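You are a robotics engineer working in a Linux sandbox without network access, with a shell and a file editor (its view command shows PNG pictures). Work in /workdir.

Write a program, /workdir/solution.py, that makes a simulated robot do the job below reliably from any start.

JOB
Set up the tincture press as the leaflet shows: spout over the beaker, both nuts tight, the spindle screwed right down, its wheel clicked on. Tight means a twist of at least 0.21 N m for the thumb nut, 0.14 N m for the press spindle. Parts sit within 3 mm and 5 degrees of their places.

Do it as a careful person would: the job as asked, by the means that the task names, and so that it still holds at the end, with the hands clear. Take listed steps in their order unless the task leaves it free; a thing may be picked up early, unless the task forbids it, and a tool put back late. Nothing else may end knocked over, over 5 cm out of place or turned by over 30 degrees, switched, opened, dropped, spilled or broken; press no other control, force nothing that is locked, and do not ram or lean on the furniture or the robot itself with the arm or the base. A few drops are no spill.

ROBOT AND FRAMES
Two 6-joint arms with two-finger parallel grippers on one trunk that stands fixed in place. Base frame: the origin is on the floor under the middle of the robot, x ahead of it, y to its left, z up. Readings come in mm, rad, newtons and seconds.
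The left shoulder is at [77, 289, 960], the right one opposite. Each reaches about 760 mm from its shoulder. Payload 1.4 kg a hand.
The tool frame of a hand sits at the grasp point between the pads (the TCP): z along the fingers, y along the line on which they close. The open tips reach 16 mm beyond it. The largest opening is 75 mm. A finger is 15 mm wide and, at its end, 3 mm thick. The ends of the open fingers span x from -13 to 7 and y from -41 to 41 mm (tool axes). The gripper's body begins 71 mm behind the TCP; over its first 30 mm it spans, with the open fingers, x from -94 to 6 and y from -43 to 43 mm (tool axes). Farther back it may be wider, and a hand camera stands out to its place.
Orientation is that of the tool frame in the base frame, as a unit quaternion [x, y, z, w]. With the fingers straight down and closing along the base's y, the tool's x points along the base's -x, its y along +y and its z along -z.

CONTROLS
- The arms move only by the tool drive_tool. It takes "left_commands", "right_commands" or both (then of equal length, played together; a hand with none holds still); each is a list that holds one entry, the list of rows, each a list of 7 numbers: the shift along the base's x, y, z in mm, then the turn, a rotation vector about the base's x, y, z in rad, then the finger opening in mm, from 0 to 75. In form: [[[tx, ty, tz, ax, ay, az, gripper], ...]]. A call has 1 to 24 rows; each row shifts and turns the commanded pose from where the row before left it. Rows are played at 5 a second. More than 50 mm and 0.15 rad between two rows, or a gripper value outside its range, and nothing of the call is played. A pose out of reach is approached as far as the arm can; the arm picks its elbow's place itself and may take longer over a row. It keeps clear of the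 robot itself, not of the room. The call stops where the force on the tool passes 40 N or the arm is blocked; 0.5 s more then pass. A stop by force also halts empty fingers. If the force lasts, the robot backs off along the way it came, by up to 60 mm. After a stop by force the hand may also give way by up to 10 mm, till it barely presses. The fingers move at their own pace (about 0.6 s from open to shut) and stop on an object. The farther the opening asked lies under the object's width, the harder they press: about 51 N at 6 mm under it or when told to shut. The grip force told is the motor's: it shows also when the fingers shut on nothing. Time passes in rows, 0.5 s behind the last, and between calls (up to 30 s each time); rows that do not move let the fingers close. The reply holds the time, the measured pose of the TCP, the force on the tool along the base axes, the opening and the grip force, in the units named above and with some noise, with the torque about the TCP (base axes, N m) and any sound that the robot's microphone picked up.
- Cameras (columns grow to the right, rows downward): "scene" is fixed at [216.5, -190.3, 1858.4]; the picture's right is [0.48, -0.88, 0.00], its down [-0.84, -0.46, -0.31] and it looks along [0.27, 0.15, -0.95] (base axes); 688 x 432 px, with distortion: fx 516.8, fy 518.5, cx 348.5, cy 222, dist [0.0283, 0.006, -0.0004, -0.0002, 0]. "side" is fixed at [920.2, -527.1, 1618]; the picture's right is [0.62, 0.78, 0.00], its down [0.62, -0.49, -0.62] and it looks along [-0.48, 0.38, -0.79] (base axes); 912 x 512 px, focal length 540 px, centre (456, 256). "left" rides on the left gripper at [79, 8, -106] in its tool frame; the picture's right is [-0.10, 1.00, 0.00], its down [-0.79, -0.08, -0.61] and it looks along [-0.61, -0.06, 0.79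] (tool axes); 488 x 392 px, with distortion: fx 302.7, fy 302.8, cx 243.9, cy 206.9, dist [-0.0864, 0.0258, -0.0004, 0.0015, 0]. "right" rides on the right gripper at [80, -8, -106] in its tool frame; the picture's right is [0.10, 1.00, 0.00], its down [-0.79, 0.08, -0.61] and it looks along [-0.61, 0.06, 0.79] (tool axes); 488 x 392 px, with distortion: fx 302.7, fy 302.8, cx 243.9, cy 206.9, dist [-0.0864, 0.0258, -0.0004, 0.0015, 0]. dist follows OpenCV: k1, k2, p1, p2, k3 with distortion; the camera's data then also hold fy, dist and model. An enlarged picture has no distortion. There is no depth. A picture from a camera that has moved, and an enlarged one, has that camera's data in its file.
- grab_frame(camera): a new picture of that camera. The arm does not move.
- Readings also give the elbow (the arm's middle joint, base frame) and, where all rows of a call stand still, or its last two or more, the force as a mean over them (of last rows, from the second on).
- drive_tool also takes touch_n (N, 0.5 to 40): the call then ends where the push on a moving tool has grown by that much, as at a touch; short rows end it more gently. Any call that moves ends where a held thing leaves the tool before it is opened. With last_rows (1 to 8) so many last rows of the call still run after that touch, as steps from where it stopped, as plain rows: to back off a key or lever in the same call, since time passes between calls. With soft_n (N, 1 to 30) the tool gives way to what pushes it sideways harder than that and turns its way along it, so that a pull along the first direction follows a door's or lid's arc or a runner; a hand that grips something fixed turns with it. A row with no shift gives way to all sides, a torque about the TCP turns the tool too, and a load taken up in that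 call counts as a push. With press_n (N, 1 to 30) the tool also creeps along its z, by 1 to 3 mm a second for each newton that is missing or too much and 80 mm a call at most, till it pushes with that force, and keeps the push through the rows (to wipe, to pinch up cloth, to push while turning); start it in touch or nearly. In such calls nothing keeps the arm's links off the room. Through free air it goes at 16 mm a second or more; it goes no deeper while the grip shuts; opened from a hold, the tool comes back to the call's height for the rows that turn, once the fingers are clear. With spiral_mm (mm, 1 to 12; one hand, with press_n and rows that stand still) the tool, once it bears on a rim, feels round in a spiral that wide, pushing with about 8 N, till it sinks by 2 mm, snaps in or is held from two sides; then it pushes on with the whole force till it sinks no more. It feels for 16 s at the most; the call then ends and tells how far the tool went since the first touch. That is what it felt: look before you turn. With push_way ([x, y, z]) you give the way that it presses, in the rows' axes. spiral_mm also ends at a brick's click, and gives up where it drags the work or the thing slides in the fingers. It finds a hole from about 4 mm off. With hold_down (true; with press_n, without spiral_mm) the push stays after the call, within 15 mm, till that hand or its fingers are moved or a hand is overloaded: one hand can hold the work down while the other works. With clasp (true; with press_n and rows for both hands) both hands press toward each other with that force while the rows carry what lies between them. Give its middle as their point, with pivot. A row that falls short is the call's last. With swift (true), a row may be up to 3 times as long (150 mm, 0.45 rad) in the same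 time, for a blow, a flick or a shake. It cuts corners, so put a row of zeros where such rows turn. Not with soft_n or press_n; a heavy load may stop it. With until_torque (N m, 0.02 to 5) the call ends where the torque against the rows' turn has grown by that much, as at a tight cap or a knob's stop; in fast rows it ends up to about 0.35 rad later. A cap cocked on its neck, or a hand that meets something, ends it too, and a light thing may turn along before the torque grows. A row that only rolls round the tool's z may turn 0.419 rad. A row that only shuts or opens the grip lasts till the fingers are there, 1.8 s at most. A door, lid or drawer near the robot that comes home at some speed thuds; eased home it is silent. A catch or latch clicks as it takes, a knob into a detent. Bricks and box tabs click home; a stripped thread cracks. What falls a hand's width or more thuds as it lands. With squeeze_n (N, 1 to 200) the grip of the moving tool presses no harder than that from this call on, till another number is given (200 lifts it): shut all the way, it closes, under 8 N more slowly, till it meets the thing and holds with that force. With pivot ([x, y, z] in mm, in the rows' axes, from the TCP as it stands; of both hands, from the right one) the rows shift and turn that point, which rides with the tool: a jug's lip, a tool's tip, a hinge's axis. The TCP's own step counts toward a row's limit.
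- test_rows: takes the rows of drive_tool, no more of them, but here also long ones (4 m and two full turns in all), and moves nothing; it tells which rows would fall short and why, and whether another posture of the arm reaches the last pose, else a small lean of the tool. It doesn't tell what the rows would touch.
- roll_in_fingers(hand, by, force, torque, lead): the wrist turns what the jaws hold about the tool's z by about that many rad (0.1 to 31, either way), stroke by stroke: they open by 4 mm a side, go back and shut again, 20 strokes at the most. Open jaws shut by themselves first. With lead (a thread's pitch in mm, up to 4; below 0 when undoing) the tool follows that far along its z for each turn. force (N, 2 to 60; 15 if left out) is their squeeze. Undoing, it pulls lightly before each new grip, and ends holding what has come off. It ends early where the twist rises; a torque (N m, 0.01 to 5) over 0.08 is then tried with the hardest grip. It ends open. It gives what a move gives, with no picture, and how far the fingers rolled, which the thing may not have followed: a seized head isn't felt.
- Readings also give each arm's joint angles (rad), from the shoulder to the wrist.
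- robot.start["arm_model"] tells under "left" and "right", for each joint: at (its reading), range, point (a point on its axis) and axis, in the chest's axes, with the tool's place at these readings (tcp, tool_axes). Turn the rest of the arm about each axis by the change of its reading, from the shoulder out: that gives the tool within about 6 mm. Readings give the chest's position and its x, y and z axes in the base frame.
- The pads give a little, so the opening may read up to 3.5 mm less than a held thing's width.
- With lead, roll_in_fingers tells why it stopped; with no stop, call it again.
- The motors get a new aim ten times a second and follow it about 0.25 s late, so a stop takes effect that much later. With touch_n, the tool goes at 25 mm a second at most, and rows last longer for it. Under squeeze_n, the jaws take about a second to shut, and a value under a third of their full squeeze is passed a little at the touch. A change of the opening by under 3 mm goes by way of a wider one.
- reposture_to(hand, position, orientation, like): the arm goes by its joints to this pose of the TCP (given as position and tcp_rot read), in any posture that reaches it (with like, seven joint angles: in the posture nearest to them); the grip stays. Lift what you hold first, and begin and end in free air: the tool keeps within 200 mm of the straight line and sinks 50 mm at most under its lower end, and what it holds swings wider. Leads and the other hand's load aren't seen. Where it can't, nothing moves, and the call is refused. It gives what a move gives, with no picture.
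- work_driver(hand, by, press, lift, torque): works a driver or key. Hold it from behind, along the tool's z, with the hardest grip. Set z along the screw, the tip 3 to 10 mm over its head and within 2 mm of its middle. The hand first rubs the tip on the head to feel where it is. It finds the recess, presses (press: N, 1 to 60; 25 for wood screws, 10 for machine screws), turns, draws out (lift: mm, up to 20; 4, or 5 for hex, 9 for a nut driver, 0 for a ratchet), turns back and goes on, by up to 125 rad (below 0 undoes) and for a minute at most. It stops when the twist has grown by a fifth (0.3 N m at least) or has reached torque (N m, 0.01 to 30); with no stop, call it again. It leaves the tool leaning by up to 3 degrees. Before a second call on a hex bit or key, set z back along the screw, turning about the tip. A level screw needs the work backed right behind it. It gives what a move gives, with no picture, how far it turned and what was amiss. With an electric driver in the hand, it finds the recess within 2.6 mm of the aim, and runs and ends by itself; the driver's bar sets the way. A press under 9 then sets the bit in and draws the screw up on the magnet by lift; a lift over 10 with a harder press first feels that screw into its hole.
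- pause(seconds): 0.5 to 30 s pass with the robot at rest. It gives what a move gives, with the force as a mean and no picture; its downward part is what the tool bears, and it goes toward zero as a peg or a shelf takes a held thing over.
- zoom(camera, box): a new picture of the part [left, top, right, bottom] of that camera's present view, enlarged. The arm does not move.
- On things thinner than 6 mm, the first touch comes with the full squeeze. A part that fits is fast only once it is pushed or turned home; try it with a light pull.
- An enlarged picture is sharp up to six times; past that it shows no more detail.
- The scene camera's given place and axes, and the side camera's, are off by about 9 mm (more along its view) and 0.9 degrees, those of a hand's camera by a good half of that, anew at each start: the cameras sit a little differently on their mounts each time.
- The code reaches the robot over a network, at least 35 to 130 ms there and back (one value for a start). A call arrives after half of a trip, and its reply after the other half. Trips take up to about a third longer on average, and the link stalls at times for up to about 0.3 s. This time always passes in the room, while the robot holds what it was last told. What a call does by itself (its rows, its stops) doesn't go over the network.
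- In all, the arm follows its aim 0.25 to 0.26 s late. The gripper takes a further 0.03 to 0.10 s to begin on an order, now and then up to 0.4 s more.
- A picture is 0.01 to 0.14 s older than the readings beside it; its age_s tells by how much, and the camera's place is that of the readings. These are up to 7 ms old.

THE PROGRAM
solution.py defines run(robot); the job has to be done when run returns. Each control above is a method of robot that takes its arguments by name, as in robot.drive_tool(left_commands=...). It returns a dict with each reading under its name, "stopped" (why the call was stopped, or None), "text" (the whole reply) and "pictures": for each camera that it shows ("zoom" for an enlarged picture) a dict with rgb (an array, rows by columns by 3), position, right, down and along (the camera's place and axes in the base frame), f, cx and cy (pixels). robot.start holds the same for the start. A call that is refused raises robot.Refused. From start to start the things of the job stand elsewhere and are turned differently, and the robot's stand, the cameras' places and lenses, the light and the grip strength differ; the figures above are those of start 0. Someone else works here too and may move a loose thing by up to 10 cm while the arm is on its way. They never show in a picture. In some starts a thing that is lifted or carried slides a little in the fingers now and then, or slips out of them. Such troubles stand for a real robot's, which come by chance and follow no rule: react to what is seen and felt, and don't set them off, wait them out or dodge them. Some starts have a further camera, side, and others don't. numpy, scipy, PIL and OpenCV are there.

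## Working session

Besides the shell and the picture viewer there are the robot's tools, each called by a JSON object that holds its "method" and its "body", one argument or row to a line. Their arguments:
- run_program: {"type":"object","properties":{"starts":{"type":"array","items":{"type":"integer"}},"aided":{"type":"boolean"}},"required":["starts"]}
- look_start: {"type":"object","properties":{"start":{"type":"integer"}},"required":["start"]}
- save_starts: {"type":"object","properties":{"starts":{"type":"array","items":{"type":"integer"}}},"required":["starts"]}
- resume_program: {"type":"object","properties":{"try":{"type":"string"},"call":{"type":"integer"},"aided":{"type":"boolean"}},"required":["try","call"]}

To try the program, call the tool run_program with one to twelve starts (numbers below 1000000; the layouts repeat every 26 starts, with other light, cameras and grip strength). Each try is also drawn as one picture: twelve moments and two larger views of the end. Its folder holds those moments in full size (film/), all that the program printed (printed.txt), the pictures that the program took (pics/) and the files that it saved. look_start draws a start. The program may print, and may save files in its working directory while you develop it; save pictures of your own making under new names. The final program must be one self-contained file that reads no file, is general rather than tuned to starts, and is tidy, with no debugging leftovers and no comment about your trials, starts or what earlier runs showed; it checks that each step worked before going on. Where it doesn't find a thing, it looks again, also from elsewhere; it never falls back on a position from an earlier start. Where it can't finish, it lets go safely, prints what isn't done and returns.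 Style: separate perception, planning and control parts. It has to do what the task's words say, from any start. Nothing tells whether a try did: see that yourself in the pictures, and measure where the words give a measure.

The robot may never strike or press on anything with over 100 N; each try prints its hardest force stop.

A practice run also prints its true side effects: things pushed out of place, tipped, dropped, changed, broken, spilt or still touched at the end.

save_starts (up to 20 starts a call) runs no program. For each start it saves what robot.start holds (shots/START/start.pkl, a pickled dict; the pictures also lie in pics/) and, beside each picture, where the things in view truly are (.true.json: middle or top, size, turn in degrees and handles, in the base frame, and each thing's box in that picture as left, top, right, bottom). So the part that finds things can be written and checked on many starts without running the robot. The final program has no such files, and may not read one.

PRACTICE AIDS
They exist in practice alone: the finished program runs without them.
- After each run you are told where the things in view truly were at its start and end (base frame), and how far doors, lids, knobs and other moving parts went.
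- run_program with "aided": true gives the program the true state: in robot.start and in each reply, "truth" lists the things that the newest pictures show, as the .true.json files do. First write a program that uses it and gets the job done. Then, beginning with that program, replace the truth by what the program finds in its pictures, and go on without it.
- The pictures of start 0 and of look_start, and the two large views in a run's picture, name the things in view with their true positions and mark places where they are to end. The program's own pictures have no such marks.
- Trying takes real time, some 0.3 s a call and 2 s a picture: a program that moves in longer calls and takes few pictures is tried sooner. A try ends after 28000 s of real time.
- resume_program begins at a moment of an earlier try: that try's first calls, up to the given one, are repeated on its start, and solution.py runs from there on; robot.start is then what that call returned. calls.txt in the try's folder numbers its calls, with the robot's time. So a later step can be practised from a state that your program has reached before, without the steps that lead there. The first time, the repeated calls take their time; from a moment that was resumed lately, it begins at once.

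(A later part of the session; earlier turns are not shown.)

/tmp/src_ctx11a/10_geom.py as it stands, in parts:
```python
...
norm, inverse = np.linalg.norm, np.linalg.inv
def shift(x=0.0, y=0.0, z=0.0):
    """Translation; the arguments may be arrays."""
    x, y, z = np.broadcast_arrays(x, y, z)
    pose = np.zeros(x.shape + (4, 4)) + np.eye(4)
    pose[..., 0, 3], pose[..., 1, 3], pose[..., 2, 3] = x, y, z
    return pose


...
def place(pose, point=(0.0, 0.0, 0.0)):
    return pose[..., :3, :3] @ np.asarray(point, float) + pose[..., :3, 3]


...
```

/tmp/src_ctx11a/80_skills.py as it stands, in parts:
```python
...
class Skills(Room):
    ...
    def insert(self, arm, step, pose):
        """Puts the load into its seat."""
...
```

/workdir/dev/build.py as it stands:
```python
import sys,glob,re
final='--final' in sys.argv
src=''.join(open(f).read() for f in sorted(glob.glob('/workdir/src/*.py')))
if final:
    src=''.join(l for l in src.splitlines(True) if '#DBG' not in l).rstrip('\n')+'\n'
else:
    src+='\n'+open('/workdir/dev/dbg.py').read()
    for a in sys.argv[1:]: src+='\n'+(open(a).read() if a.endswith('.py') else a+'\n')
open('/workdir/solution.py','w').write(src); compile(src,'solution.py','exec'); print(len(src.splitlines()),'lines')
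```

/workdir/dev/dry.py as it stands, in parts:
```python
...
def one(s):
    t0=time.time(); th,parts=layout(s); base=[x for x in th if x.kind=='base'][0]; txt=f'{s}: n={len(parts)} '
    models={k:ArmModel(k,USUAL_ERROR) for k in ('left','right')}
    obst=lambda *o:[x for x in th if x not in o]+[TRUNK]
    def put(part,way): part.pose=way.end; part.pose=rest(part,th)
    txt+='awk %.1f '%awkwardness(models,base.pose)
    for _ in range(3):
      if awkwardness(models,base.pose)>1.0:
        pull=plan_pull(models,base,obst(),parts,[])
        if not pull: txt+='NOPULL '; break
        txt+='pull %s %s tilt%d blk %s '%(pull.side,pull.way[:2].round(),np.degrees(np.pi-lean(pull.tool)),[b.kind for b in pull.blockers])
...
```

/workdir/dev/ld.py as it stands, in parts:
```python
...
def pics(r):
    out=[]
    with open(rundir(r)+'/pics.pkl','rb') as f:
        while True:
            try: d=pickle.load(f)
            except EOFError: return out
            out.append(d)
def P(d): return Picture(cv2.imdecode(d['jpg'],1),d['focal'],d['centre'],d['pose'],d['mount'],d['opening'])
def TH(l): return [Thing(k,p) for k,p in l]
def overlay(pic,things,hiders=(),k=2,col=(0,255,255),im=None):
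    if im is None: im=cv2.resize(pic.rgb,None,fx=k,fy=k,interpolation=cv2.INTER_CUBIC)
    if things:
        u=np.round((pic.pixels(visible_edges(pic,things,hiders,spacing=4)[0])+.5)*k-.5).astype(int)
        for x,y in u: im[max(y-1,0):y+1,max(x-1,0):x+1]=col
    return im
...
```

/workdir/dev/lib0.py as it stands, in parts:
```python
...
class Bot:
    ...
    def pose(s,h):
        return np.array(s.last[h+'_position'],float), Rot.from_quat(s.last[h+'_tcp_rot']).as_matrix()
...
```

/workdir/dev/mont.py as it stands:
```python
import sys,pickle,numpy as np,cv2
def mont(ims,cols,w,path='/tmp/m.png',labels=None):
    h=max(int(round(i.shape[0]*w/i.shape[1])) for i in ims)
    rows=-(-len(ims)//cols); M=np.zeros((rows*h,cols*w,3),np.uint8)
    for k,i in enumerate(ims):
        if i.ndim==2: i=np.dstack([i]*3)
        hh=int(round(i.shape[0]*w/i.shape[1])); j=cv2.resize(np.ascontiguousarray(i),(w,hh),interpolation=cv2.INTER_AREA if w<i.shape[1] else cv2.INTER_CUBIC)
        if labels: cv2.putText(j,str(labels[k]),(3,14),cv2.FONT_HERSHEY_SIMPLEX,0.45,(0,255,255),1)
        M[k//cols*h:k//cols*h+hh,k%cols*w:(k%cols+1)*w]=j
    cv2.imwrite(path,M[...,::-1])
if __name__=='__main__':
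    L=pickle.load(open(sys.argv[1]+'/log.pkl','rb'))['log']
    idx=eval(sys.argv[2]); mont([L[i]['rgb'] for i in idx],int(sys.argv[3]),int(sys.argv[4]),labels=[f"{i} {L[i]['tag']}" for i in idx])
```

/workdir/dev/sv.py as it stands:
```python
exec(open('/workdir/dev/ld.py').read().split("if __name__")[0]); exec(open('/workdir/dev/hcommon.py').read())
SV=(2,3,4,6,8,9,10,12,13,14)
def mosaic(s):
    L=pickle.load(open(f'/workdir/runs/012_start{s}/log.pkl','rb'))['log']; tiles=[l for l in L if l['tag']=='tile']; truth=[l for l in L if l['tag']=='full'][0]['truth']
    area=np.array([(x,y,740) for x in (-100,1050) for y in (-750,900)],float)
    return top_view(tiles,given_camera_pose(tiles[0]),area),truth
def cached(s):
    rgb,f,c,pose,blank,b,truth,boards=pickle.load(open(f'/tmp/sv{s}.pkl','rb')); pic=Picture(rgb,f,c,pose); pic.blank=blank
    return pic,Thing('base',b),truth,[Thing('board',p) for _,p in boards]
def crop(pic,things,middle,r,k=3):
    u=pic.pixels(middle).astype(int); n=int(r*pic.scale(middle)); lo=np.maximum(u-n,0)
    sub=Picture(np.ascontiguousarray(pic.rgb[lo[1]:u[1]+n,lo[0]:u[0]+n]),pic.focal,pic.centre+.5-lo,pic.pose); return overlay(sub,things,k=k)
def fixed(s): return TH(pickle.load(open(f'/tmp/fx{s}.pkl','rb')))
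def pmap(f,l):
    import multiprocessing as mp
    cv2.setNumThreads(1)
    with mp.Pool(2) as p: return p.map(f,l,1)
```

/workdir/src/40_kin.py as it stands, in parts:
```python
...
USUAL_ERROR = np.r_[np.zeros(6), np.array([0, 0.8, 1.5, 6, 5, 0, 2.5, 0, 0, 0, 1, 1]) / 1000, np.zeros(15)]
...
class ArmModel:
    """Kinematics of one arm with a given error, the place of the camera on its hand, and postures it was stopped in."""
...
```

```bash
cd /workdir; export OMP_NUM_THREADS=1; python3 - <<'E'
s=open('dev/dry.py').read()
s=s.replace("models={k:ArmModel(k,USUAL_ERROR) for k in ('left','right')}","models={k:ArmModel(k,USUAL_ERROR,shift(80,8 if k=='left' else -8,-106)) for k in ('left','right')}")
open('dev/dry.py','w').write(s)
E
timeout 560 python3 dev/dry.py > /tmp/d1.txt 2>&1; cut -c1-300 /tmp/d1.txt | tail -20
```

```text
1: n=13 awk 0.0 |beak l12 c3|stra l0 c6|pan l0 c4|bask l0 c2|pouc l-30 c11|ram l0 c4|slee r-15 c5|slee r-30 c5|bar r-15 c7|nut r-15 c11 s180|nut r-30 c16 s112|spin r-30 c10 s135|whee r34 c6 5s
2: n=13 awk 23.2 pull left [-140.    0.] tilt62 blk ['ram'] -> 0.7 (4s) |beak l24 c4|stra r0 c7|pan l-29 c8|bask l-30 c4|pouc re r0 c5|ram r0 c5|slee r-15 c5|slee r-30 c5|bar r-15 c9|nut r-15 c12 s149|nut r-15 c11 s180|spin re r-30 c11 s142|whee r-15 c5 10s
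0: n=13 awk 76.2 pull left [-193.   52.] tilt62 blk ['basket', 'pouch'] -> 3.8 (11s) pull left [-39.  10.] tilt62 blk [] -> 0.3 (15s) |beak l0 c2|stra l12 c7|pan l0 c7|bask l0 c2|pouc l0 c4|ram l0 c4|slee r-30 c6|slee l-15 c5|bar re l-15 c8|nut re l-15 c12 s149|nut r-30 c16 s119|spin r-30 c15 s90|wh
3: n=13 awk 6.1 pull left [-20.  35.] tilt62 blk [] -> 0.7 (3s) |beak r-30 c4|stra l12 c7|pan re l0 c6|bask l0 c2|pouc l0 c5|ram l-30 c7|slee l12 c5|slee re r-15 c5|bar r-30 c10|nut l-15 c11 s180|nut r-15 c11 s172|spin r-30 c12 s119|whee r34 c6 11s
4: n=13 awk 6.2 pull right [-28. -28.] tilt49 blk [] -> 1.8 (1s) NOPULL |beak l-30 c4|stra l12 c7|pan re l0 c6|bask l-30 c4|pouc re r-15 c6|ram l-30 c6|slee re r-15 c5|slee re l-30 c5|bar re r24 c8|nut r-15 c11 s172|nut r-15 c13 s135|spin r-30 c10 s142|whee r-15 c11 14s
5: n=13 awk 79.1 pull right [-104.  -60.] tilt62 blk ['strainer', 'bar'] -> 8.8 (6s) pull left [-42.  42.] tilt62 blk [] -> 2.5 (10s) NOPULL |beak r0 c2|stra l-30 c8|pan re l0 c8|bask re r-15 c3|pouc re r0 c5|ram re r0 c5|slee r-15 c5|slee re r-30 c5|bar r-15 c8|nut r0 c9 s180|nut r-30 c14 s135|spin
6: n=13 awk 0.9 |beak l-15 c3|stra l12 c7|pan re l0 c6|bask l0 c2|pouc l0 c5|ram l0 c4|slee l12 c5|slee l-30 c5|bar re l-15 c8|nut l-15 c11 s180|nut l-30 c13 s149|spin re l-30 c10 s149|whee re l-15 c5 10s
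7: n=13 awk 61.2 pull left [-200.    0.] tilt62 blk ['strainer'] -> 2.7 (5s) pull right [-40.   0.] tilt62 blk [] -> 0.0 (9s) |beak l-30 c6|stra r0 c6|pan r-30 c10|bask l-30 c4|pouc l-30 c7|ram r0 c4|slee r-15 c5|slee r-15 c5|bar r-15 c8|nut r-15 c11 s172|nut r0 c9 s180|spin re r-15 c10 s142|whee r2
8: n=13 awk 6.9 pull left [-58.  16.] tilt62 blk [] -> 0.2 (11s) |beak l0 c2|stra l0 c6|pan l-30 c9|bask l0 c2|pouc l0 c4|ram l12 c5|slee l-15 c5|slee r-30 c5|bar re l-30 c8|nut l-30 c13 s157|nut l-30 c12 s180|spin r-30 c11 s127|whee r34 c6 20s
10: n=13 awk 0.0 |beak l12 c2|stra l0 c7|pan l0 c6|bask l0 c2|pouc l0 c4|ram l0 c4|slee re l0 c5|slee re l-15 c5|bar l-30 c10|nut l0 c9 s180|nut right10 l-15 c11 s180|spin re l0 c7 s180|whee l-30 c6 8s
9: n=13 awk 14.9 pull right [-42. -42.] tilt62 blk ['beaker'] -> 1.7 (12s) pull left [-35.  20.] tilt49 blk ['sleeve'] -> 0.5 (25s) |beak r0 c2|stra r-30 c8|pan l0 c6|bask l-30 c5|pouc l24 c6|ram r0 c4|slee r24 c5|slee r12 c4|bar r-15 c8|nut r-15 c13 s135|nut r0 c9 s180|spin r-30 c9 s157|whee r24 c5
11: n=13 awk 21.5 pull left [-87. -50.] tilt62 blk ['strainer'] -> 0.6 (5s) |beak l12 c3|stra r0 c6|pan re r0 c4|bask l45 c7|pouc l-30 c7|ram l-30 c6|slee r-15 c5|slee r-15 c5|bar re r12 c8|nut r-15 c11 s180|nut r-15 c12 s149|spin r-30 c10 s149|whee r-15 c5 18s
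12: n=13 awk 0.9 |beak l24 c4|stra l0 c6|pan l0 c17|bask l0 c2|pouc l0 c4|ram l0 c4|slee l-30 c5|slee r-30 c5|bar re l-15 c7|nut re l-15 c14 s127|nut r-30 c17 s97|spin re l-15 c9 s157|whee r-30 c7 8s
14: n=13 awk 0.9 |beak l12 c3|stra l0 c7|pan re l0 c4|bask l0 c2|pouc l0 c5|ram l0 c5|slee r12 c5|slee r-30 c9|bar r-15 c9|nut r0 c9 s180|nut r-30 c15 s135|spin r-30 c10 s142|whee r-15 c5 8s
13: n=13 awk 32.7 pull right [-121.   70.] tilt62 blk ['basket', 'ram'] -> 0.0 (14s) |beak l12 c3|stra l0 c6|pan l0 c12|bask l0 c2|pouc l0 c4|ram l0 c4|slee r-15 c5|slee right0 r-30 c5|bar l-30 c9|nut l0 c9 s180|nut l-30 c13 s165|spin r-30 c12 s119|whee r-30 c7 28s
15: n=13 awk 3.1 NOPULL |beak l-15 c3|stra l-30 c8|pan l0 c6|bask l-15 c3|pouc l12 c5|ram l0 c5|slee r-30 c5|slee r-30 c5|bar re l12 c7|nut l-30 c15 s127|nut r0 c9 s180|spin r-30 c10 s149|whee r-15 c5 25s
```

```bash
cd /workdir; export OMP_NUM_THREADS=1; python3 dev/build.py dev/hcommon.py dev/h8.py; cat dev/h8.py; tail -5 solution.py; wc -l solution.py
```

```text
3020 lines
def brief(r): return ' | '.join(l for l in r['text'].splitlines() if not l.startswith(('left_','right_','chest','t:','truth','left joints allow','right joints allow')))[:400]
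def d_true(thing):
    c=[t for t in getattr(D,'truth',None) or [] if KIND.get(t['name'])==thing.kind]
    if not c: return ''
    t=min(c,key=lambda t:norm(np.array(t['centre'])-thing.middle)); return 'TRUE %s %s y%d t%d'%([int(v) for v in t['centre']],[int(v) for v in t['foot_top_z']],t['yaw'],t['tilt'])
def d_save(job,tag):
    st=dict(things=[(t.kind,t.pose) for t in job.things],press=[job.things.index(t) for t in job.press],placed=job.placed and job.things.index(job.placed),sightings=job.sightings,stands=job.stands,
      arms={s:(a.model.error,a.model.mount,a.slack,a.aim,a.opening) for s,a in job.arms.items()},cameras=job.cameras,aligned=job.aligned,done=len(job.done))
    pickle.dump(st,open('ck_%d.pkl'%D.n,'wb')); D.p('CHECKPOINT',tag,D.n,'cpu %.0f'%time.process_time()); pickle.dump(D.tr,open('track.pkl','wb'))
def step_done(job,step):
    part=job.press[-1]; D.p('DONE',step.name,d_true(part),'want',part.middle); d_save(job,step.kind)
_call=D.call
def d_call(name,args,reply):
    _call(name,args,reply)
    if name!='zoom' and not reply.get('stopped'):
        b=' | '.join(l for l in brief(reply).split(' | ') if l and not l.startswith(('stops so far','hardest press')))
        if b: D.p('TEXT',b)
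D.brief,D.true,D.save,D.step_done,D.call=brief,d_true,d_save,step_done,d_call
_persist=Job.persist
def persist(job,step,action):
    def act():
        try: return action()
        except Setback: d_save(job,'setback'); raise
    return _persist(job,step,act)
Job.persist=persist
_run=run
def run(robot):
    keep_start(robot)
    try: _run(robot)
    except Exception: D.p(traceback.format_exc()); print(traceback.format_exc()[-300:])
    print(D.n,round(D.t),round(time.time()-D.t0))
def run(robot):
    keep_start(robot)
    try: _run(robot)
    except Exception: D.p(traceback.format_exc()); print(traceback.format_exc()[-300:])
    print(D.n,round(D.t),round(time.time()-D.t0))
3020 solution.py
```

{"method": "run_program", "body": {
  "starts": [44,21,22,23,24,25]
}}

```text
start 44: the program ran to its end; ended at 1765 s after 884 calls; force stops 0; side effects: none; picture: runs/037_start44/film.png
truly, at the start (base frame, mm): press base middle [443.0, 97.0, 834.0], turned -7.0 degrees; porcelain beaker middle [210.0, 139.0, 761.0], turned -58.0 degrees; little strainer middle [209.0, 240.0, 751.0], turned 178.0 degrees; drip pan middle [345.0, 455.0, 759.0], turned -116.0 degrees; punched basket middle [321.0, -34.0, 768.0], turned -166.0 degrees; herb pouch middle [182.0, 339.0, 762.0], turned -143.0 degrees; wooden ram middle [228.0, 451.0, 765.0], turned -4.0 degrees; spacer sleeve middle [616.0, -276.0, 769.0], turned -155.0 degrees; spacer sleeve middle [293.0, -234.0, 777.0], turned -155.0 degrees; cross bar middle [436.0, -219.0, 758.0], turned 85.0 degrees; thumb nut middle [247.0, -44.0, 748.0], turned 169.0 degrees; thumb nut middle [196.0, -222.0, 752.0], turned -136.0 degrees; press spindle middle [490.0, -252.0, 781.0], turned 27.0 degrees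; hand wheel middle [262.0, -321.0, 760.0], turned -25.0 degrees; basket parts board middle [383.0, 374.0, 752.0], turned -90.0 degrees; screw parts board middle [365.0, -245.0, 756.0], turned -90.0 degrees
truly, at the end (base frame, mm): press base middle [389.0, 102.0, 834.0], turned -11.0 degrees; porcelain beaker middle [382.0, 64.0, 775.0], turned -100.0 degrees; little strainer middle [382.0, 64.0, 793.0], turned 32.0 degrees; drip pan middle [392.0, 120.0, 822.0], turned -11.0 degrees; punched basket middle [395.0, 133.0, 848.0], turned -142.0 degrees; herb pouch middle [395.0, 133.0, 842.0], turned -65.0 degrees; wooden ram middle [396.0, 132.0, 881.0], turned -135.0 degrees; spacer sleeve middle [331.0, 146.0, 873.0], turned -104.0 degrees; spacer sleeve middle [460.0, 119.0, 873.0], turned -121.0 degrees; cross bar middle [396.0, 132.0, 912.0], turned 169.0 degrees; thumb nut middle [460.0, 120.0, 926.0], turned -85.0 degrees; thumb nut middle [196.0, -222.0, 752.0], turned -136.0 degrees; press spindle middle [490.0, -252.0, 781.0], turned 27.0 degrees; hand wheel middle [262.0, -321.0, 760.0], turned -25.0 degrees
Giving up: the nut is not where it was.
Not done: second nut tight, spindle screwed down, wheel clicked on
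884 1765 3453

start 21: the program ran to its end; ended at 1557 s after 822 calls; force stops 0; side effects: none; picture: runs/037_start21/film.png
truly, at the start (base frame, mm): press base middle [489.0, -38.0, 834.0], turned 15.0 degrees; porcelain beaker middle [469.0, 357.0, 769.0], turned 68.0 degrees; little strainer middle [574.0, 298.0, 759.0], turned 80.0 degrees; drip pan middle [561.0, 483.0, 759.0], turned 105.0 degrees; punched basket middle [427.0, 151.0, 768.0], turned 131.0 degrees; herb pouch middle [555.0, 151.0, 762.0], turned -2.0 degrees; wooden ram middle [332.0, 73.0, 757.0], turned 174.0 degrees; spacer sleeve middle [379.0, -240.0, 777.0], turned 138.0 degrees; spacer sleeve middle [510.0, -305.0, 777.0], turned 28.0 degrees; cross bar middle [413.0, -437.0, 750.0], turned -179.0 degrees; thumb nut middle [330.0, -69.0, 748.0], turned -153.0 degrees; thumb nut middle [335.0, -273.0, 756.0], turned 83.0 degrees; press spindle middle [574.0, -441.0, 773.0], turned -91.0 degrees; hand wheel middle [344.0, -357.0, 760.0], turned 89.0 degrees; screw parts board middle [465.0, -295.0, 756.0], turned -90.0 degrees; basket parts board middle [454.0, 361.0, 752.0], turned -79.0 degrees
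truly, at the end (base frame, mm): press base middle [404.0, -64.0, 834.0], turned 12.0 degrees; porcelain beaker middle [413.0, -103.0, 775.0], turned -25.0 degrees; little strainer middle [412.0, -101.0, 793.0], turned 32.0 degrees; drip pan middle [401.0, -45.0, 822.0], turned 12.0 degrees; punched basket middle [400.0, -33.0, 848.0], turned 157.0 degrees; herb pouch middle [399.0, -34.0, 842.0], turned -37.0 degrees; wooden ram middle [399.0, -34.0, 881.0], turned -147.0 degrees; spacer sleeve middle [462.0, -21.0, 873.0], turned 152.0 degrees; spacer sleeve middle [333.0, -47.0, 873.0], turned 64.0 degrees; cross bar middle [399.0, -34.0, 912.0], turned -169.0 degrees; thumb nut middle [463.0, -21.0, 926.0], turned -154.0 degrees; thumb nut middle [333.0, -47.0, 926.0], turned -161.0 degrees; press spindle middle [399.0, -34.0, 932.0], turned 32.0 degrees; hand wheel middle [399.0, -34.0, 967.0], turned 141.0 degrees
The press is set up.
822 1557 3391

start 22: the program ran to its end; ended at 1649 s after 868 calls; force stops 0; side effects: none; picture: runs/037_start22/film.png
truly, at the start (base frame, mm): press base middle [462.0, -4.0, 834.0], turned 18.0 degrees; porcelain beaker middle [444.0, 168.0, 769.0], turned -35.0 degrees; little strainer middle [561.0, 196.0, 759.0], turned 173.0 degrees; drip pan middle [546.0, 330.0, 759.0], turned 165.0 degrees; punched basket middle [238.0, 172.0, 772.0], turned 101.0 degrees; herb pouch middle [354.0, 394.0, 770.0], turned 142.0 degrees; wooden ram middle [232.0, 303.0, 761.0], turned -180.0 degrees; spacer sleeve middle [430.0, -235.0, 777.0], turned -132.0 degrees; spacer sleeve middle [267.0, -329.0, 777.0], turned 80.0 degrees; cross bar middle [482.0, -419.0, 758.0], turned -92.0 degrees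; thumb nut middle [382.0, -261.0, 756.0], turned -96.0 degrees; thumb nut middle [345.0, -322.0, 756.0], turned -90.0 degrees; press spindle middle [620.0, -340.0, 773.0], turned 166.0 degrees; hand wheel middle [327.0, -484.0, 756.0], turned 176.0 degrees; basket parts board middle [416.0, 282.0, 752.0], turned -87.0 degrees; screw parts board middle [415.0, -345.0, 756.0], turned -90.0 degrees
truly, at the end (base frame, mm): press base middle [356.0, -66.0, 834.0], turned -28.0 degrees; porcelain beaker middle [337.0, -100.0, 775.0], turned -155.0 degrees; little strainer middle [337.0, -101.0, 793.0], turned 144.0 degrees; drip pan middle [364.0, -50.0, 822.0], turned -28.0 degrees; punched basket middle [370.0, -39.0, 848.0], turned 177.0 degrees; herb pouch middle [369.0, -38.0, 842.0], turned -172.0 degrees; wooden ram middle [370.0, -39.0, 881.0], turned 76.0 degrees; spacer sleeve middle [428.0, -70.0, 873.0], turned -117.0 degrees; spacer sleeve middle [312.0, -8.0, 873.0], turned 36.0 degrees; cross bar middle [371.0, -39.0, 912.0], turned -28.0 degrees; thumb nut middle [312.0, -8.0, 926.0], turned 32.0 degrees; thumb nut middle [428.0, -70.0, 926.0], turned 2.0 degrees; press spindle middle [371.0, -39.0, 932.0], turned -103.0 degrees; hand wheel middle [371.0, -39.0, 967.0], turned -55.0 degrees
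The press is set up.
868 1649 3448

start 23: the program ran to its end; ended at 1356 s after 766 calls; force stops 0; side effects: none; picture: runs/037_start23/film.png
truly, at the start (base frame, mm): press base middle [421.0, 22.0, 834.0], turned 112.0 degrees; porcelain beaker middle [236.0, 286.0, 761.0], turned -134.0 degrees; little strainer middle [612.0, 366.0, 751.0], turned 17.0 degrees; drip pan middle [457.0, 438.0, 759.0], turned 56.0 degrees; punched basket middle [325.0, 447.0, 776.0], turned -105.0 degrees; herb pouch middle [503.0, 212.0, 770.0], turned -34.0 degrees; wooden ram middle [406.0, 323.0, 765.0], turned -173.0 degrees; spacer sleeve middle [496.0, -142.0, 769.0], turned -120.0 degrees; spacer sleeve middle [620.0, -327.0, 749.0], turned 92.0 degrees; cross bar middle [245.0, -118.0, 755.0], turned 97.0 degrees; thumb nut middle [321.0, -137.0, 748.0], turned -30.0 degrees; thumb nut middle [271.0, -271.0, 756.0], turned -115.0 degrees; press spindle middle [454.0, -309.0, 781.0], turned -60.0 degrees; hand wheel middle [304.0, -390.0, 760.0], turned -11.0 degrees; basket parts board middle [425.0, 329.0, 752.0], turned -92.0 degrees; screw parts board middle [427.0, -302.0, 756.0], turned -88.0 degrees
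truly, at the end (base frame, mm): press base middle [421.0, 22.0, 834.0], turned 112.0 degrees; porcelain beaker middle [456.0, 37.0, 775.0], turned -69.0 degrees; little strainer middle [456.0, 36.0, 793.0], turned -56.0 degrees; drip pan middle [403.0, 14.0, 822.0], turned 111.0 degrees; punched basket middle [391.0, 10.0, 848.0], turned 157.0 degrees; herb pouch middle [391.0, 11.0, 842.0], turned -163.0 degrees; wooden ram middle [391.0, 10.0, 881.0], turned -136.0 degrees; spacer sleeve middle [367.0, 72.0, 873.0], turned -83.0 degrees; spacer sleeve middle [417.0, -51.0, 873.0], turned 119.0 degrees; cross bar middle [392.0, 10.0, 912.0], turned 112.0 degrees; thumb nut middle [367.0, 72.0, 926.0], turned 168.0 degrees; thumb nut middle [417.0, -50.0, 926.0], turned -75.0 degrees; press spindle middle [392.0, 10.0, 932.0], turned 51.0 degrees; hand wheel middle [392.0, 10.0, 967.0], turned -43.0 degrees
The press is set up.
766 1356 2854

start 24: the program ran to its end; ended at 1864 s after 992 calls; force stops 0; side effects: none; picture: runs/037_start24/film.png
truly, at the start (base frame, mm): press base middle [516.0, -37.0, 834.0], turned -97.0 degrees; porcelain beaker middle [324.0, 29.0, 761.0], turned 1.0 degrees; little strainer middle [332.0, 167.0, 760.0], turned 126.0 degrees; drip pan middle [540.0, 223.0, 759.0], turned 153.0 degrees; punched basket middle [408.0, 405.0, 773.0], turned 56.0 degrees; herb pouch middle [709.0, 268.0, 762.0], turned -73.0 degrees; wooden ram middle [612.0, 104.0, 757.0], turned -99.0 degrees; spacer sleeve middle [358.0, -438.0, 777.0], turned 71.0 degrees; spacer sleeve middle [464.0, -284.0, 777.0], turned -81.0 degrees; cross bar middle [507.0, -486.0, 755.0], turned 175.0 degrees; thumb nut middle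 [349.0, -87.0, 748.0], turned -159.0 degrees; thumb nut middle [376.0, -342.0, 756.0], turned -135.0 degrees; press spindle middle [672.0, -370.0, 773.0], turned 156.0 degrees; hand wheel middle [475.0, -393.0, 760.0], turned -5.0 degrees; screw parts board middle [465.0, -345.0, 756.0], turned -90.0 degrees; basket parts board middle [465.0, 265.0, 752.0], turned -90.0 degrees
truly, at the end (base frame, mm): press base middle [389.0, -70.0, 834.0], turned -41.0 degrees; porcelain beaker middle [363.0, -100.0, 775.0], turned -97.0 degrees; little strainer middle [363.0, -99.0, 793.0], turned 98.0 degrees; drip pan middle [402.0, -56.0, 822.0], turned -40.0 degrees; punched basket middle [411.0, -48.0, 848.0], turned -2.0 degrees; herb pouch middle [408.0, -47.0, 842.0], turned -60.0 degrees; wooden ram middle [410.0, -47.0, 881.0], turned -126.0 degrees; spacer sleeve middle [359.0, -4.0, 873.0], turned 159.0 degrees; spacer sleeve middle [459.0, -89.0, 873.0], turned -49.0 degrees; cross bar middle [409.0, -46.0, 912.0], turned 139.0 degrees; thumb nut middle [459.0, -89.0, 926.0], turned -121.0 degrees; thumb nut middle [359.0, -4.0, 926.0], turned -36.0 degrees; press spindle middle [409.0, -46.0, 932.0], turned -84.0 degrees; hand wheel middle [409.0, -46.0, 967.0], turned 62.0 degrees
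The press is set up.
992 1864 3669

start 25: the program ran to its end; ended at 1370 s after 770 calls; force stops 0; side effects: none; picture: runs/037_start25/film.png
truly, at the start (base frame, mm): press base middle [441.0, -115.0, 834.0], turned 48.0 degrees; porcelain beaker middle [298.0, 71.0, 761.0], turned -90.0 degrees; little strainer middle [338.0, 351.0, 759.0], turned -38.0 degrees; drip pan middle [305.0, 235.0, 759.0], turned -148.0 degrees; punched basket middle [393.0, 106.0, 774.0], turned -54.0 degrees; herb pouch middle [501.0, 42.0, 762.0], turned 89.0 degrees; wooden ram middle [483.0, 357.0, 765.0], turned 15.0 degrees; spacer sleeve middle [341.0, -505.0, 777.0], turned -175.0 degrees; spacer sleeve middle [692.0, -400.0, 769.0], turned -159.0 degrees; cross bar middle [536.0, -457.0, 758.0], turned 121.0 degrees; thumb nut middle [278.0, -294.0, 752.0], turned -60.0 degrees; thumb nut middle [339.0, -377.0, 756.0], turned 11.0 degrees; press spindle middle [435.0, -434.0, 781.0], turned 73.0 degrees; hand wheel middle [400.0, -513.0, 760.0], turned 104.0 degrees; screw parts board middle [457.0, -396.0, 756.0], turned -80.0 degrees; basket parts board middle [458.0, 245.0, 752.0], turned -87.0 degrees
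truly, at the end (base frame, mm): press base middle [402.0, -147.0, 834.0], turned 45.0 degrees; porcelain beaker middle [431.0, -174.0, 775.0], turned -170.0 degrees; little strainer middle [430.0, -175.0, 793.0], turned -96.0 degrees; drip pan middle [389.0, -133.0, 822.0], turned 46.0 degrees; punched basket middle [380.0, -124.0, 848.0], turned -131.0 degrees; herb pouch middle [380.0, -125.0, 842.0], turned 77.0 degrees; wooden ram middle [380.0, -124.0, 881.0], turned -61.0 degrees; spacer sleeve middle [334.0, -172.0, 873.0], turned -21.0 degrees; spacer sleeve middle [427.0, -79.0, 873.0], turned -128.0 degrees; cross bar middle [381.0, -125.0, 912.0], turned -136.0 degrees; thumb nut middle [427.0, -78.0, 926.0], turned -54.0 degrees; thumb nut middle [334.0, -172.0, 926.0], turned 127.0 degrees; press spindle middle [381.0, -125.0, 932.0], turned -146.0 degrees; hand wheel middle [381.0, -125.0, 967.0], turned 174.0 degrees
The press is set up.
770 1370 2812
```

```bash
cd /workdir; for s in 44 21 22 23 24 25; do echo "== $s"; grep -n "SETBACK\|TROUBLE\|HEMMED\|Traceback" runs/037_start$s/log.txt | grep -v "torque" | cut -c1-190 | head -24; done
```

```text
== 44
209:[236 t459 r1109] SETBACK the pan does not go in
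518:[610 t1067 r2309] SETBACK the nut is not where it was
528:[621 t1099 r2362] SETBACK the nut is not where it was
572:[729 t1351 r2763] SETBACK the nut is not in sight
582:[741 t1402 r2838] SETBACK the nut is not where it was
592:[752 t1434 r2894] SETBACK the nut is not where it was
633:[860 t1689 r3325] SETBACK the nut is not in sight
643:[872 t1729 r3390] SETBACK the nut is not where it was
653:[883 t1760 r3449] SETBACK the nut is not where it was
== 21
295:[334 t608 r1326] SETBACK the bar has slipped out of the fingers
478:[564 t1035 r2266] SETBACK the nut has slipped out of the fingers
== 22
60:[88 t217 r695] TROUBLE stopped in row 24 (right hand): the held thing left the tool; the commanded pose is now the measured one
395:[477 t865 r1746] SETBACK the nut is not where it was
== 23
252:[287 t461 r1062] SETBACK the sleeve cannot be taken as planned
== 24
181:[254 t579 r1098] SETBACK the strainer has slipped out of the fingers
== 25
97:[130 t300 r703] SETBACK the strainer has slipped out of the fingers
445:[530 t929 r1899] TROUBLE stopped in row 21 (right hand): the held thing left the tool; the commanded pose is now the measured one
```

```bash
cd /workdir; n=$(grep -n "DONE first nut" runs/037_start44/log.txt | cut -d: -f1); tail -n +$n runs/037_start44/log.txt | grep -v "settle\|reset aim\|CHECKPOINT\| check " | cut -c1-200 | head -70; grep -n "nut" runs/037_start44/log.txt | head -8 | cut -c1-200
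```

```text
[605 t1052 r2293] DONE first nut tight  want [470.4 112.4 925.6]
[605 t1052 r2295] transfer nut to [ 348.  -158.9  748. ] lean 0.00
[607 t1062 r2302] take nut right cost 15.60 tilt 45.00 open 47.60 back [ 0.  0. 45.]
[610 t1067 r2309] inspect nut 0.07 shift [1.1 0.5 2.6] at [ 198.  -225.8  754.6] lean 23.00  #199
[610 t1067 r2309] SETBACK the nut is not where it was
[619 t1073 r2339] found nut 0.40 [ 196.9 -226.4  752. ] 32.64 True
[619 t1073 r2339] missing [] #201
[619 t1073 r2342] transfer nut to [278.4 -65.4 740. ] lean 0.00
[619 t1073 r2342] take nut right cost 31.89 tilt 34.00 open 47.60 back [ 0.  0. 45.]
[621 t1099 r2362] inspect nut 0.02 shift [ 31.1 -14.8   3.9] at [ 228.  -241.1  755.9] lean 0.13  #202
[621 t1099 r2362] SETBACK the nut is not where it was
[630 t1105 r2395] found nut 0.41 [ 196.9 -226.3  752. ] 32.67 False
[630 t1105 r2395] found nut 0.37 [ 198.8 -225.4  753.7] 53.97 False
[630 t1105 r2395] found nut 0.34 [ 195.4 -226.4  748.2] 0.52 False
[630 t1105 r2395] missing ['nut'] #204
[634 t1105 r2416] camera side [ 7.7 -8.3 23.5  3.   8.3  7.5]
[634 t1105 r2426] found nut 0.40 [ 198.3 -227.2  752.6] 33.14 False
[634 t1105 r2426] found nut 0.40 [ 199.3 -226.5  753.6] 54.26 False
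[634 t1105 r2426] found nut 0.33 [ 196.8 -224.   747.9] 0.52 False
[634 t1105 r2426] found nut 0.24 [ 199.6 -231.1  754.8] 90.31 False
[634 t1105 r2426] missing ['nut'] #205
[646 t1148 r2468] missing ['nut'] #206
[650 t1148 r2500] found nut 0.34 [ 197.3 -228.   753.1] 28.37 False
[650 t1148 r2500] found nut 0.34 [ 196.5 -223.9  747.9] 0.24 False
[650 t1148 r2500] found nut 0.22 [ 196.8 -228.8  754.8] 90.09 False
[650 t1148 r2500] missing ['nut'] #207
[657 t1192 r2524] missing ['nut'] #208
[662 t1196 r2534] missing ['nut'] #209
[667 t1201 r2545] missing ['nut'] #210
[672 t1208 r2555] missing ['nut'] #211
[678 t1220 r2578] missing ['nut'] #212
[684 t1237 r2602] missing ['nut'] #213
[693 t1261 r2635] found nut 0.42 [ 198.2 -226.1  752.1] 34.72 False
[693 t1261 r2635] found nut 0.39 [ 196.2 -226.6  748.1] 0.60 False
[693 t1261 r2635] found nut 0.31 [ 199.4 -225.9  753.5] 54.85 False
[693 t1261 r2635] missing ['nut'] #214
[702 t1290 r2671] missing ['nut'] #215
[711 t1314 r2700] missing ['nut'] #216
[717 t1325 r2718] found nut 0.41 [ 198.3 -227.1  752.7] 31.12 False
[717 t1325 r2718] found nut 0.38 [ 196.8 -225.3  748. ] 0.03 False
[717 t1325 r2718] found nut 0.29 [ 200.5 -227.4  753.8] 54.95 False
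[717 t1325 r2718] missing ['nut'] #217
[723 t1339 r2736] missing ['nut'] #218
[729 t1351 r2763] missing ['nut'] #219
[729 t1351 r2763] SETBACK the nut is not in sight
[739 t1372 r2815] found nut 0.40 [ 196.9 -226.4  752. ] 32.66 True
[739 t1372 r2815] missing [] #221
[739 t1372 r2817] transfer nut to [278.4 -65.4 740. ] lean 0.00
[739 t1372 r2817] take nut right cost 32.01 tilt 34.00 open 47.60 back [ 0.  0. 45.]
[741 t1402 r2838] inspect nut 0.02 shift [32.8  0.2  4. ] at [ 229.6 -226.1  756. ] lean 0.06  #222
[741 t1402 r2838] SETBACK the nut is not where it was
[750 t1408 r2871] found nut 0.40 [ 196.9 -226.4  752. ] 32.66 True
[750 t1408 r2871] missing [] #224
[750 t1408 r2873] transfer nut to [278.4 -65.4 740. ] lean 0.00
[750 t1408 r2873] take nut right cost 32.05 tilt 34.00 open 47.60 back [ 0.  0. 45.]
[752 t1434 r2894] inspect nut 0.02 shift [32.  -2.   3.9] at [ 228.9 -228.4  755.9] lean 0.10  #225
[752 t1434 r2894] SETBACK the nut is not where it was
[761 t1439 r2929] found nut 0.40 [ 196.9 -226.4  752. ] 32.66 False
[761 t1439 r2929] found nut 0.36 [ 198.8 -225.4  753.7] 53.94 False
[761 t1439 r2929] found nut 0.34 [ 195.3 -226.4  748.2] 0.52 False
[761 t1439 r2929] missing ['nut'] #227
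[765 t1439 r2974] found nut 0.34 [ 197.3 -228.   753.1] 28.37 False
[765 t1439 r2974] found nut 0.34 [ 196.6 -223.9  748. ] 0.30 False
[765 t1439 r2974] found nut 0.23 [ 196.8 -228.9  755. ] 90.07 False
[765 t1439 r2974] missing ['nut'] #228
[777 t1489 r3024] missing ['nut'] #229
[781 t1489 r3054] found nut 0.34 [ 197.4 -227.9  753.1] 28.40 False
[781 t1489 r3054] found nut 0.33 [ 196.6 -223.9  747.9] 0.30 False
[781 t1489 r3054] found nut 0.22 [ 196.7 -228.8  754.9] 90.15 False
[781 t1489 r3054] missing ['nut'] #230
7:[16 t11 r268] found nut 0.74 [247.4 -56.  748. ] 0.35 True
15:[16 t11 r399] found nut 0.44 [ 196.  -236.2  752.2] 34.79 True
17:[16 t11 r399] found nut 0.35 [ 194.3 -236.3  748.1] 0.48 True
18:[16 t11 r399] found nut 0.34 [ 197.6 -235.4  753.7] 54.02 True
19:[16 t11 r399] missing ['pouch', 'nut'] #0
43:[72 t159 r588] check nut 0.75 [ 0.1 -0.1  0. ]
53:[72 t159 r626] found nut 0.42 [ 196.9 -226.4  752. ] 32.73 True
65:[93 t226 r712] check nut 0.75 [ 0.1 -0.1  0. ]
```

```bash
cd /workdir; export OMP_NUM_THREADS=1; python3 - <<'E'
import sys; sys.path.insert(0,'/workdir/dev')
from ld import *
L=pics('037_start44')
ims=[]
for i in (199,202,222):
    ims+= [overlay(P(L[i]),TH(L[i]['things']),TH(L[i]['hiders']))]
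    p=P(L[i]); T=p.pose@inverse(p.mount); print(i,'eye',p.eye,'tool',place(T),'z',T[:3,2],'x',T[:3,0])
mont(ims,3,440,labels=['199','202','222'])
E
```

```text
199 eye [ 144.73 -236.    925.98] tool [ 194.24 -228.12  808.12] z [-0.2  -0.18 -0.96] x [-0.95 -0.22  0.23]
202 eye [ 124.28 -240.65  913.7 ] tool [ 194.38 -226.06  807.51] z [-0.01 -0.14 -0.99] x [-0.97 -0.25  0.04]
222 eye [ 123.08 -238.71  913.89] tool [ 193.32 -224.34  807.76] z [-0.01 -0.14 -0.99] x [-0.97 -0.25  0.04]
```

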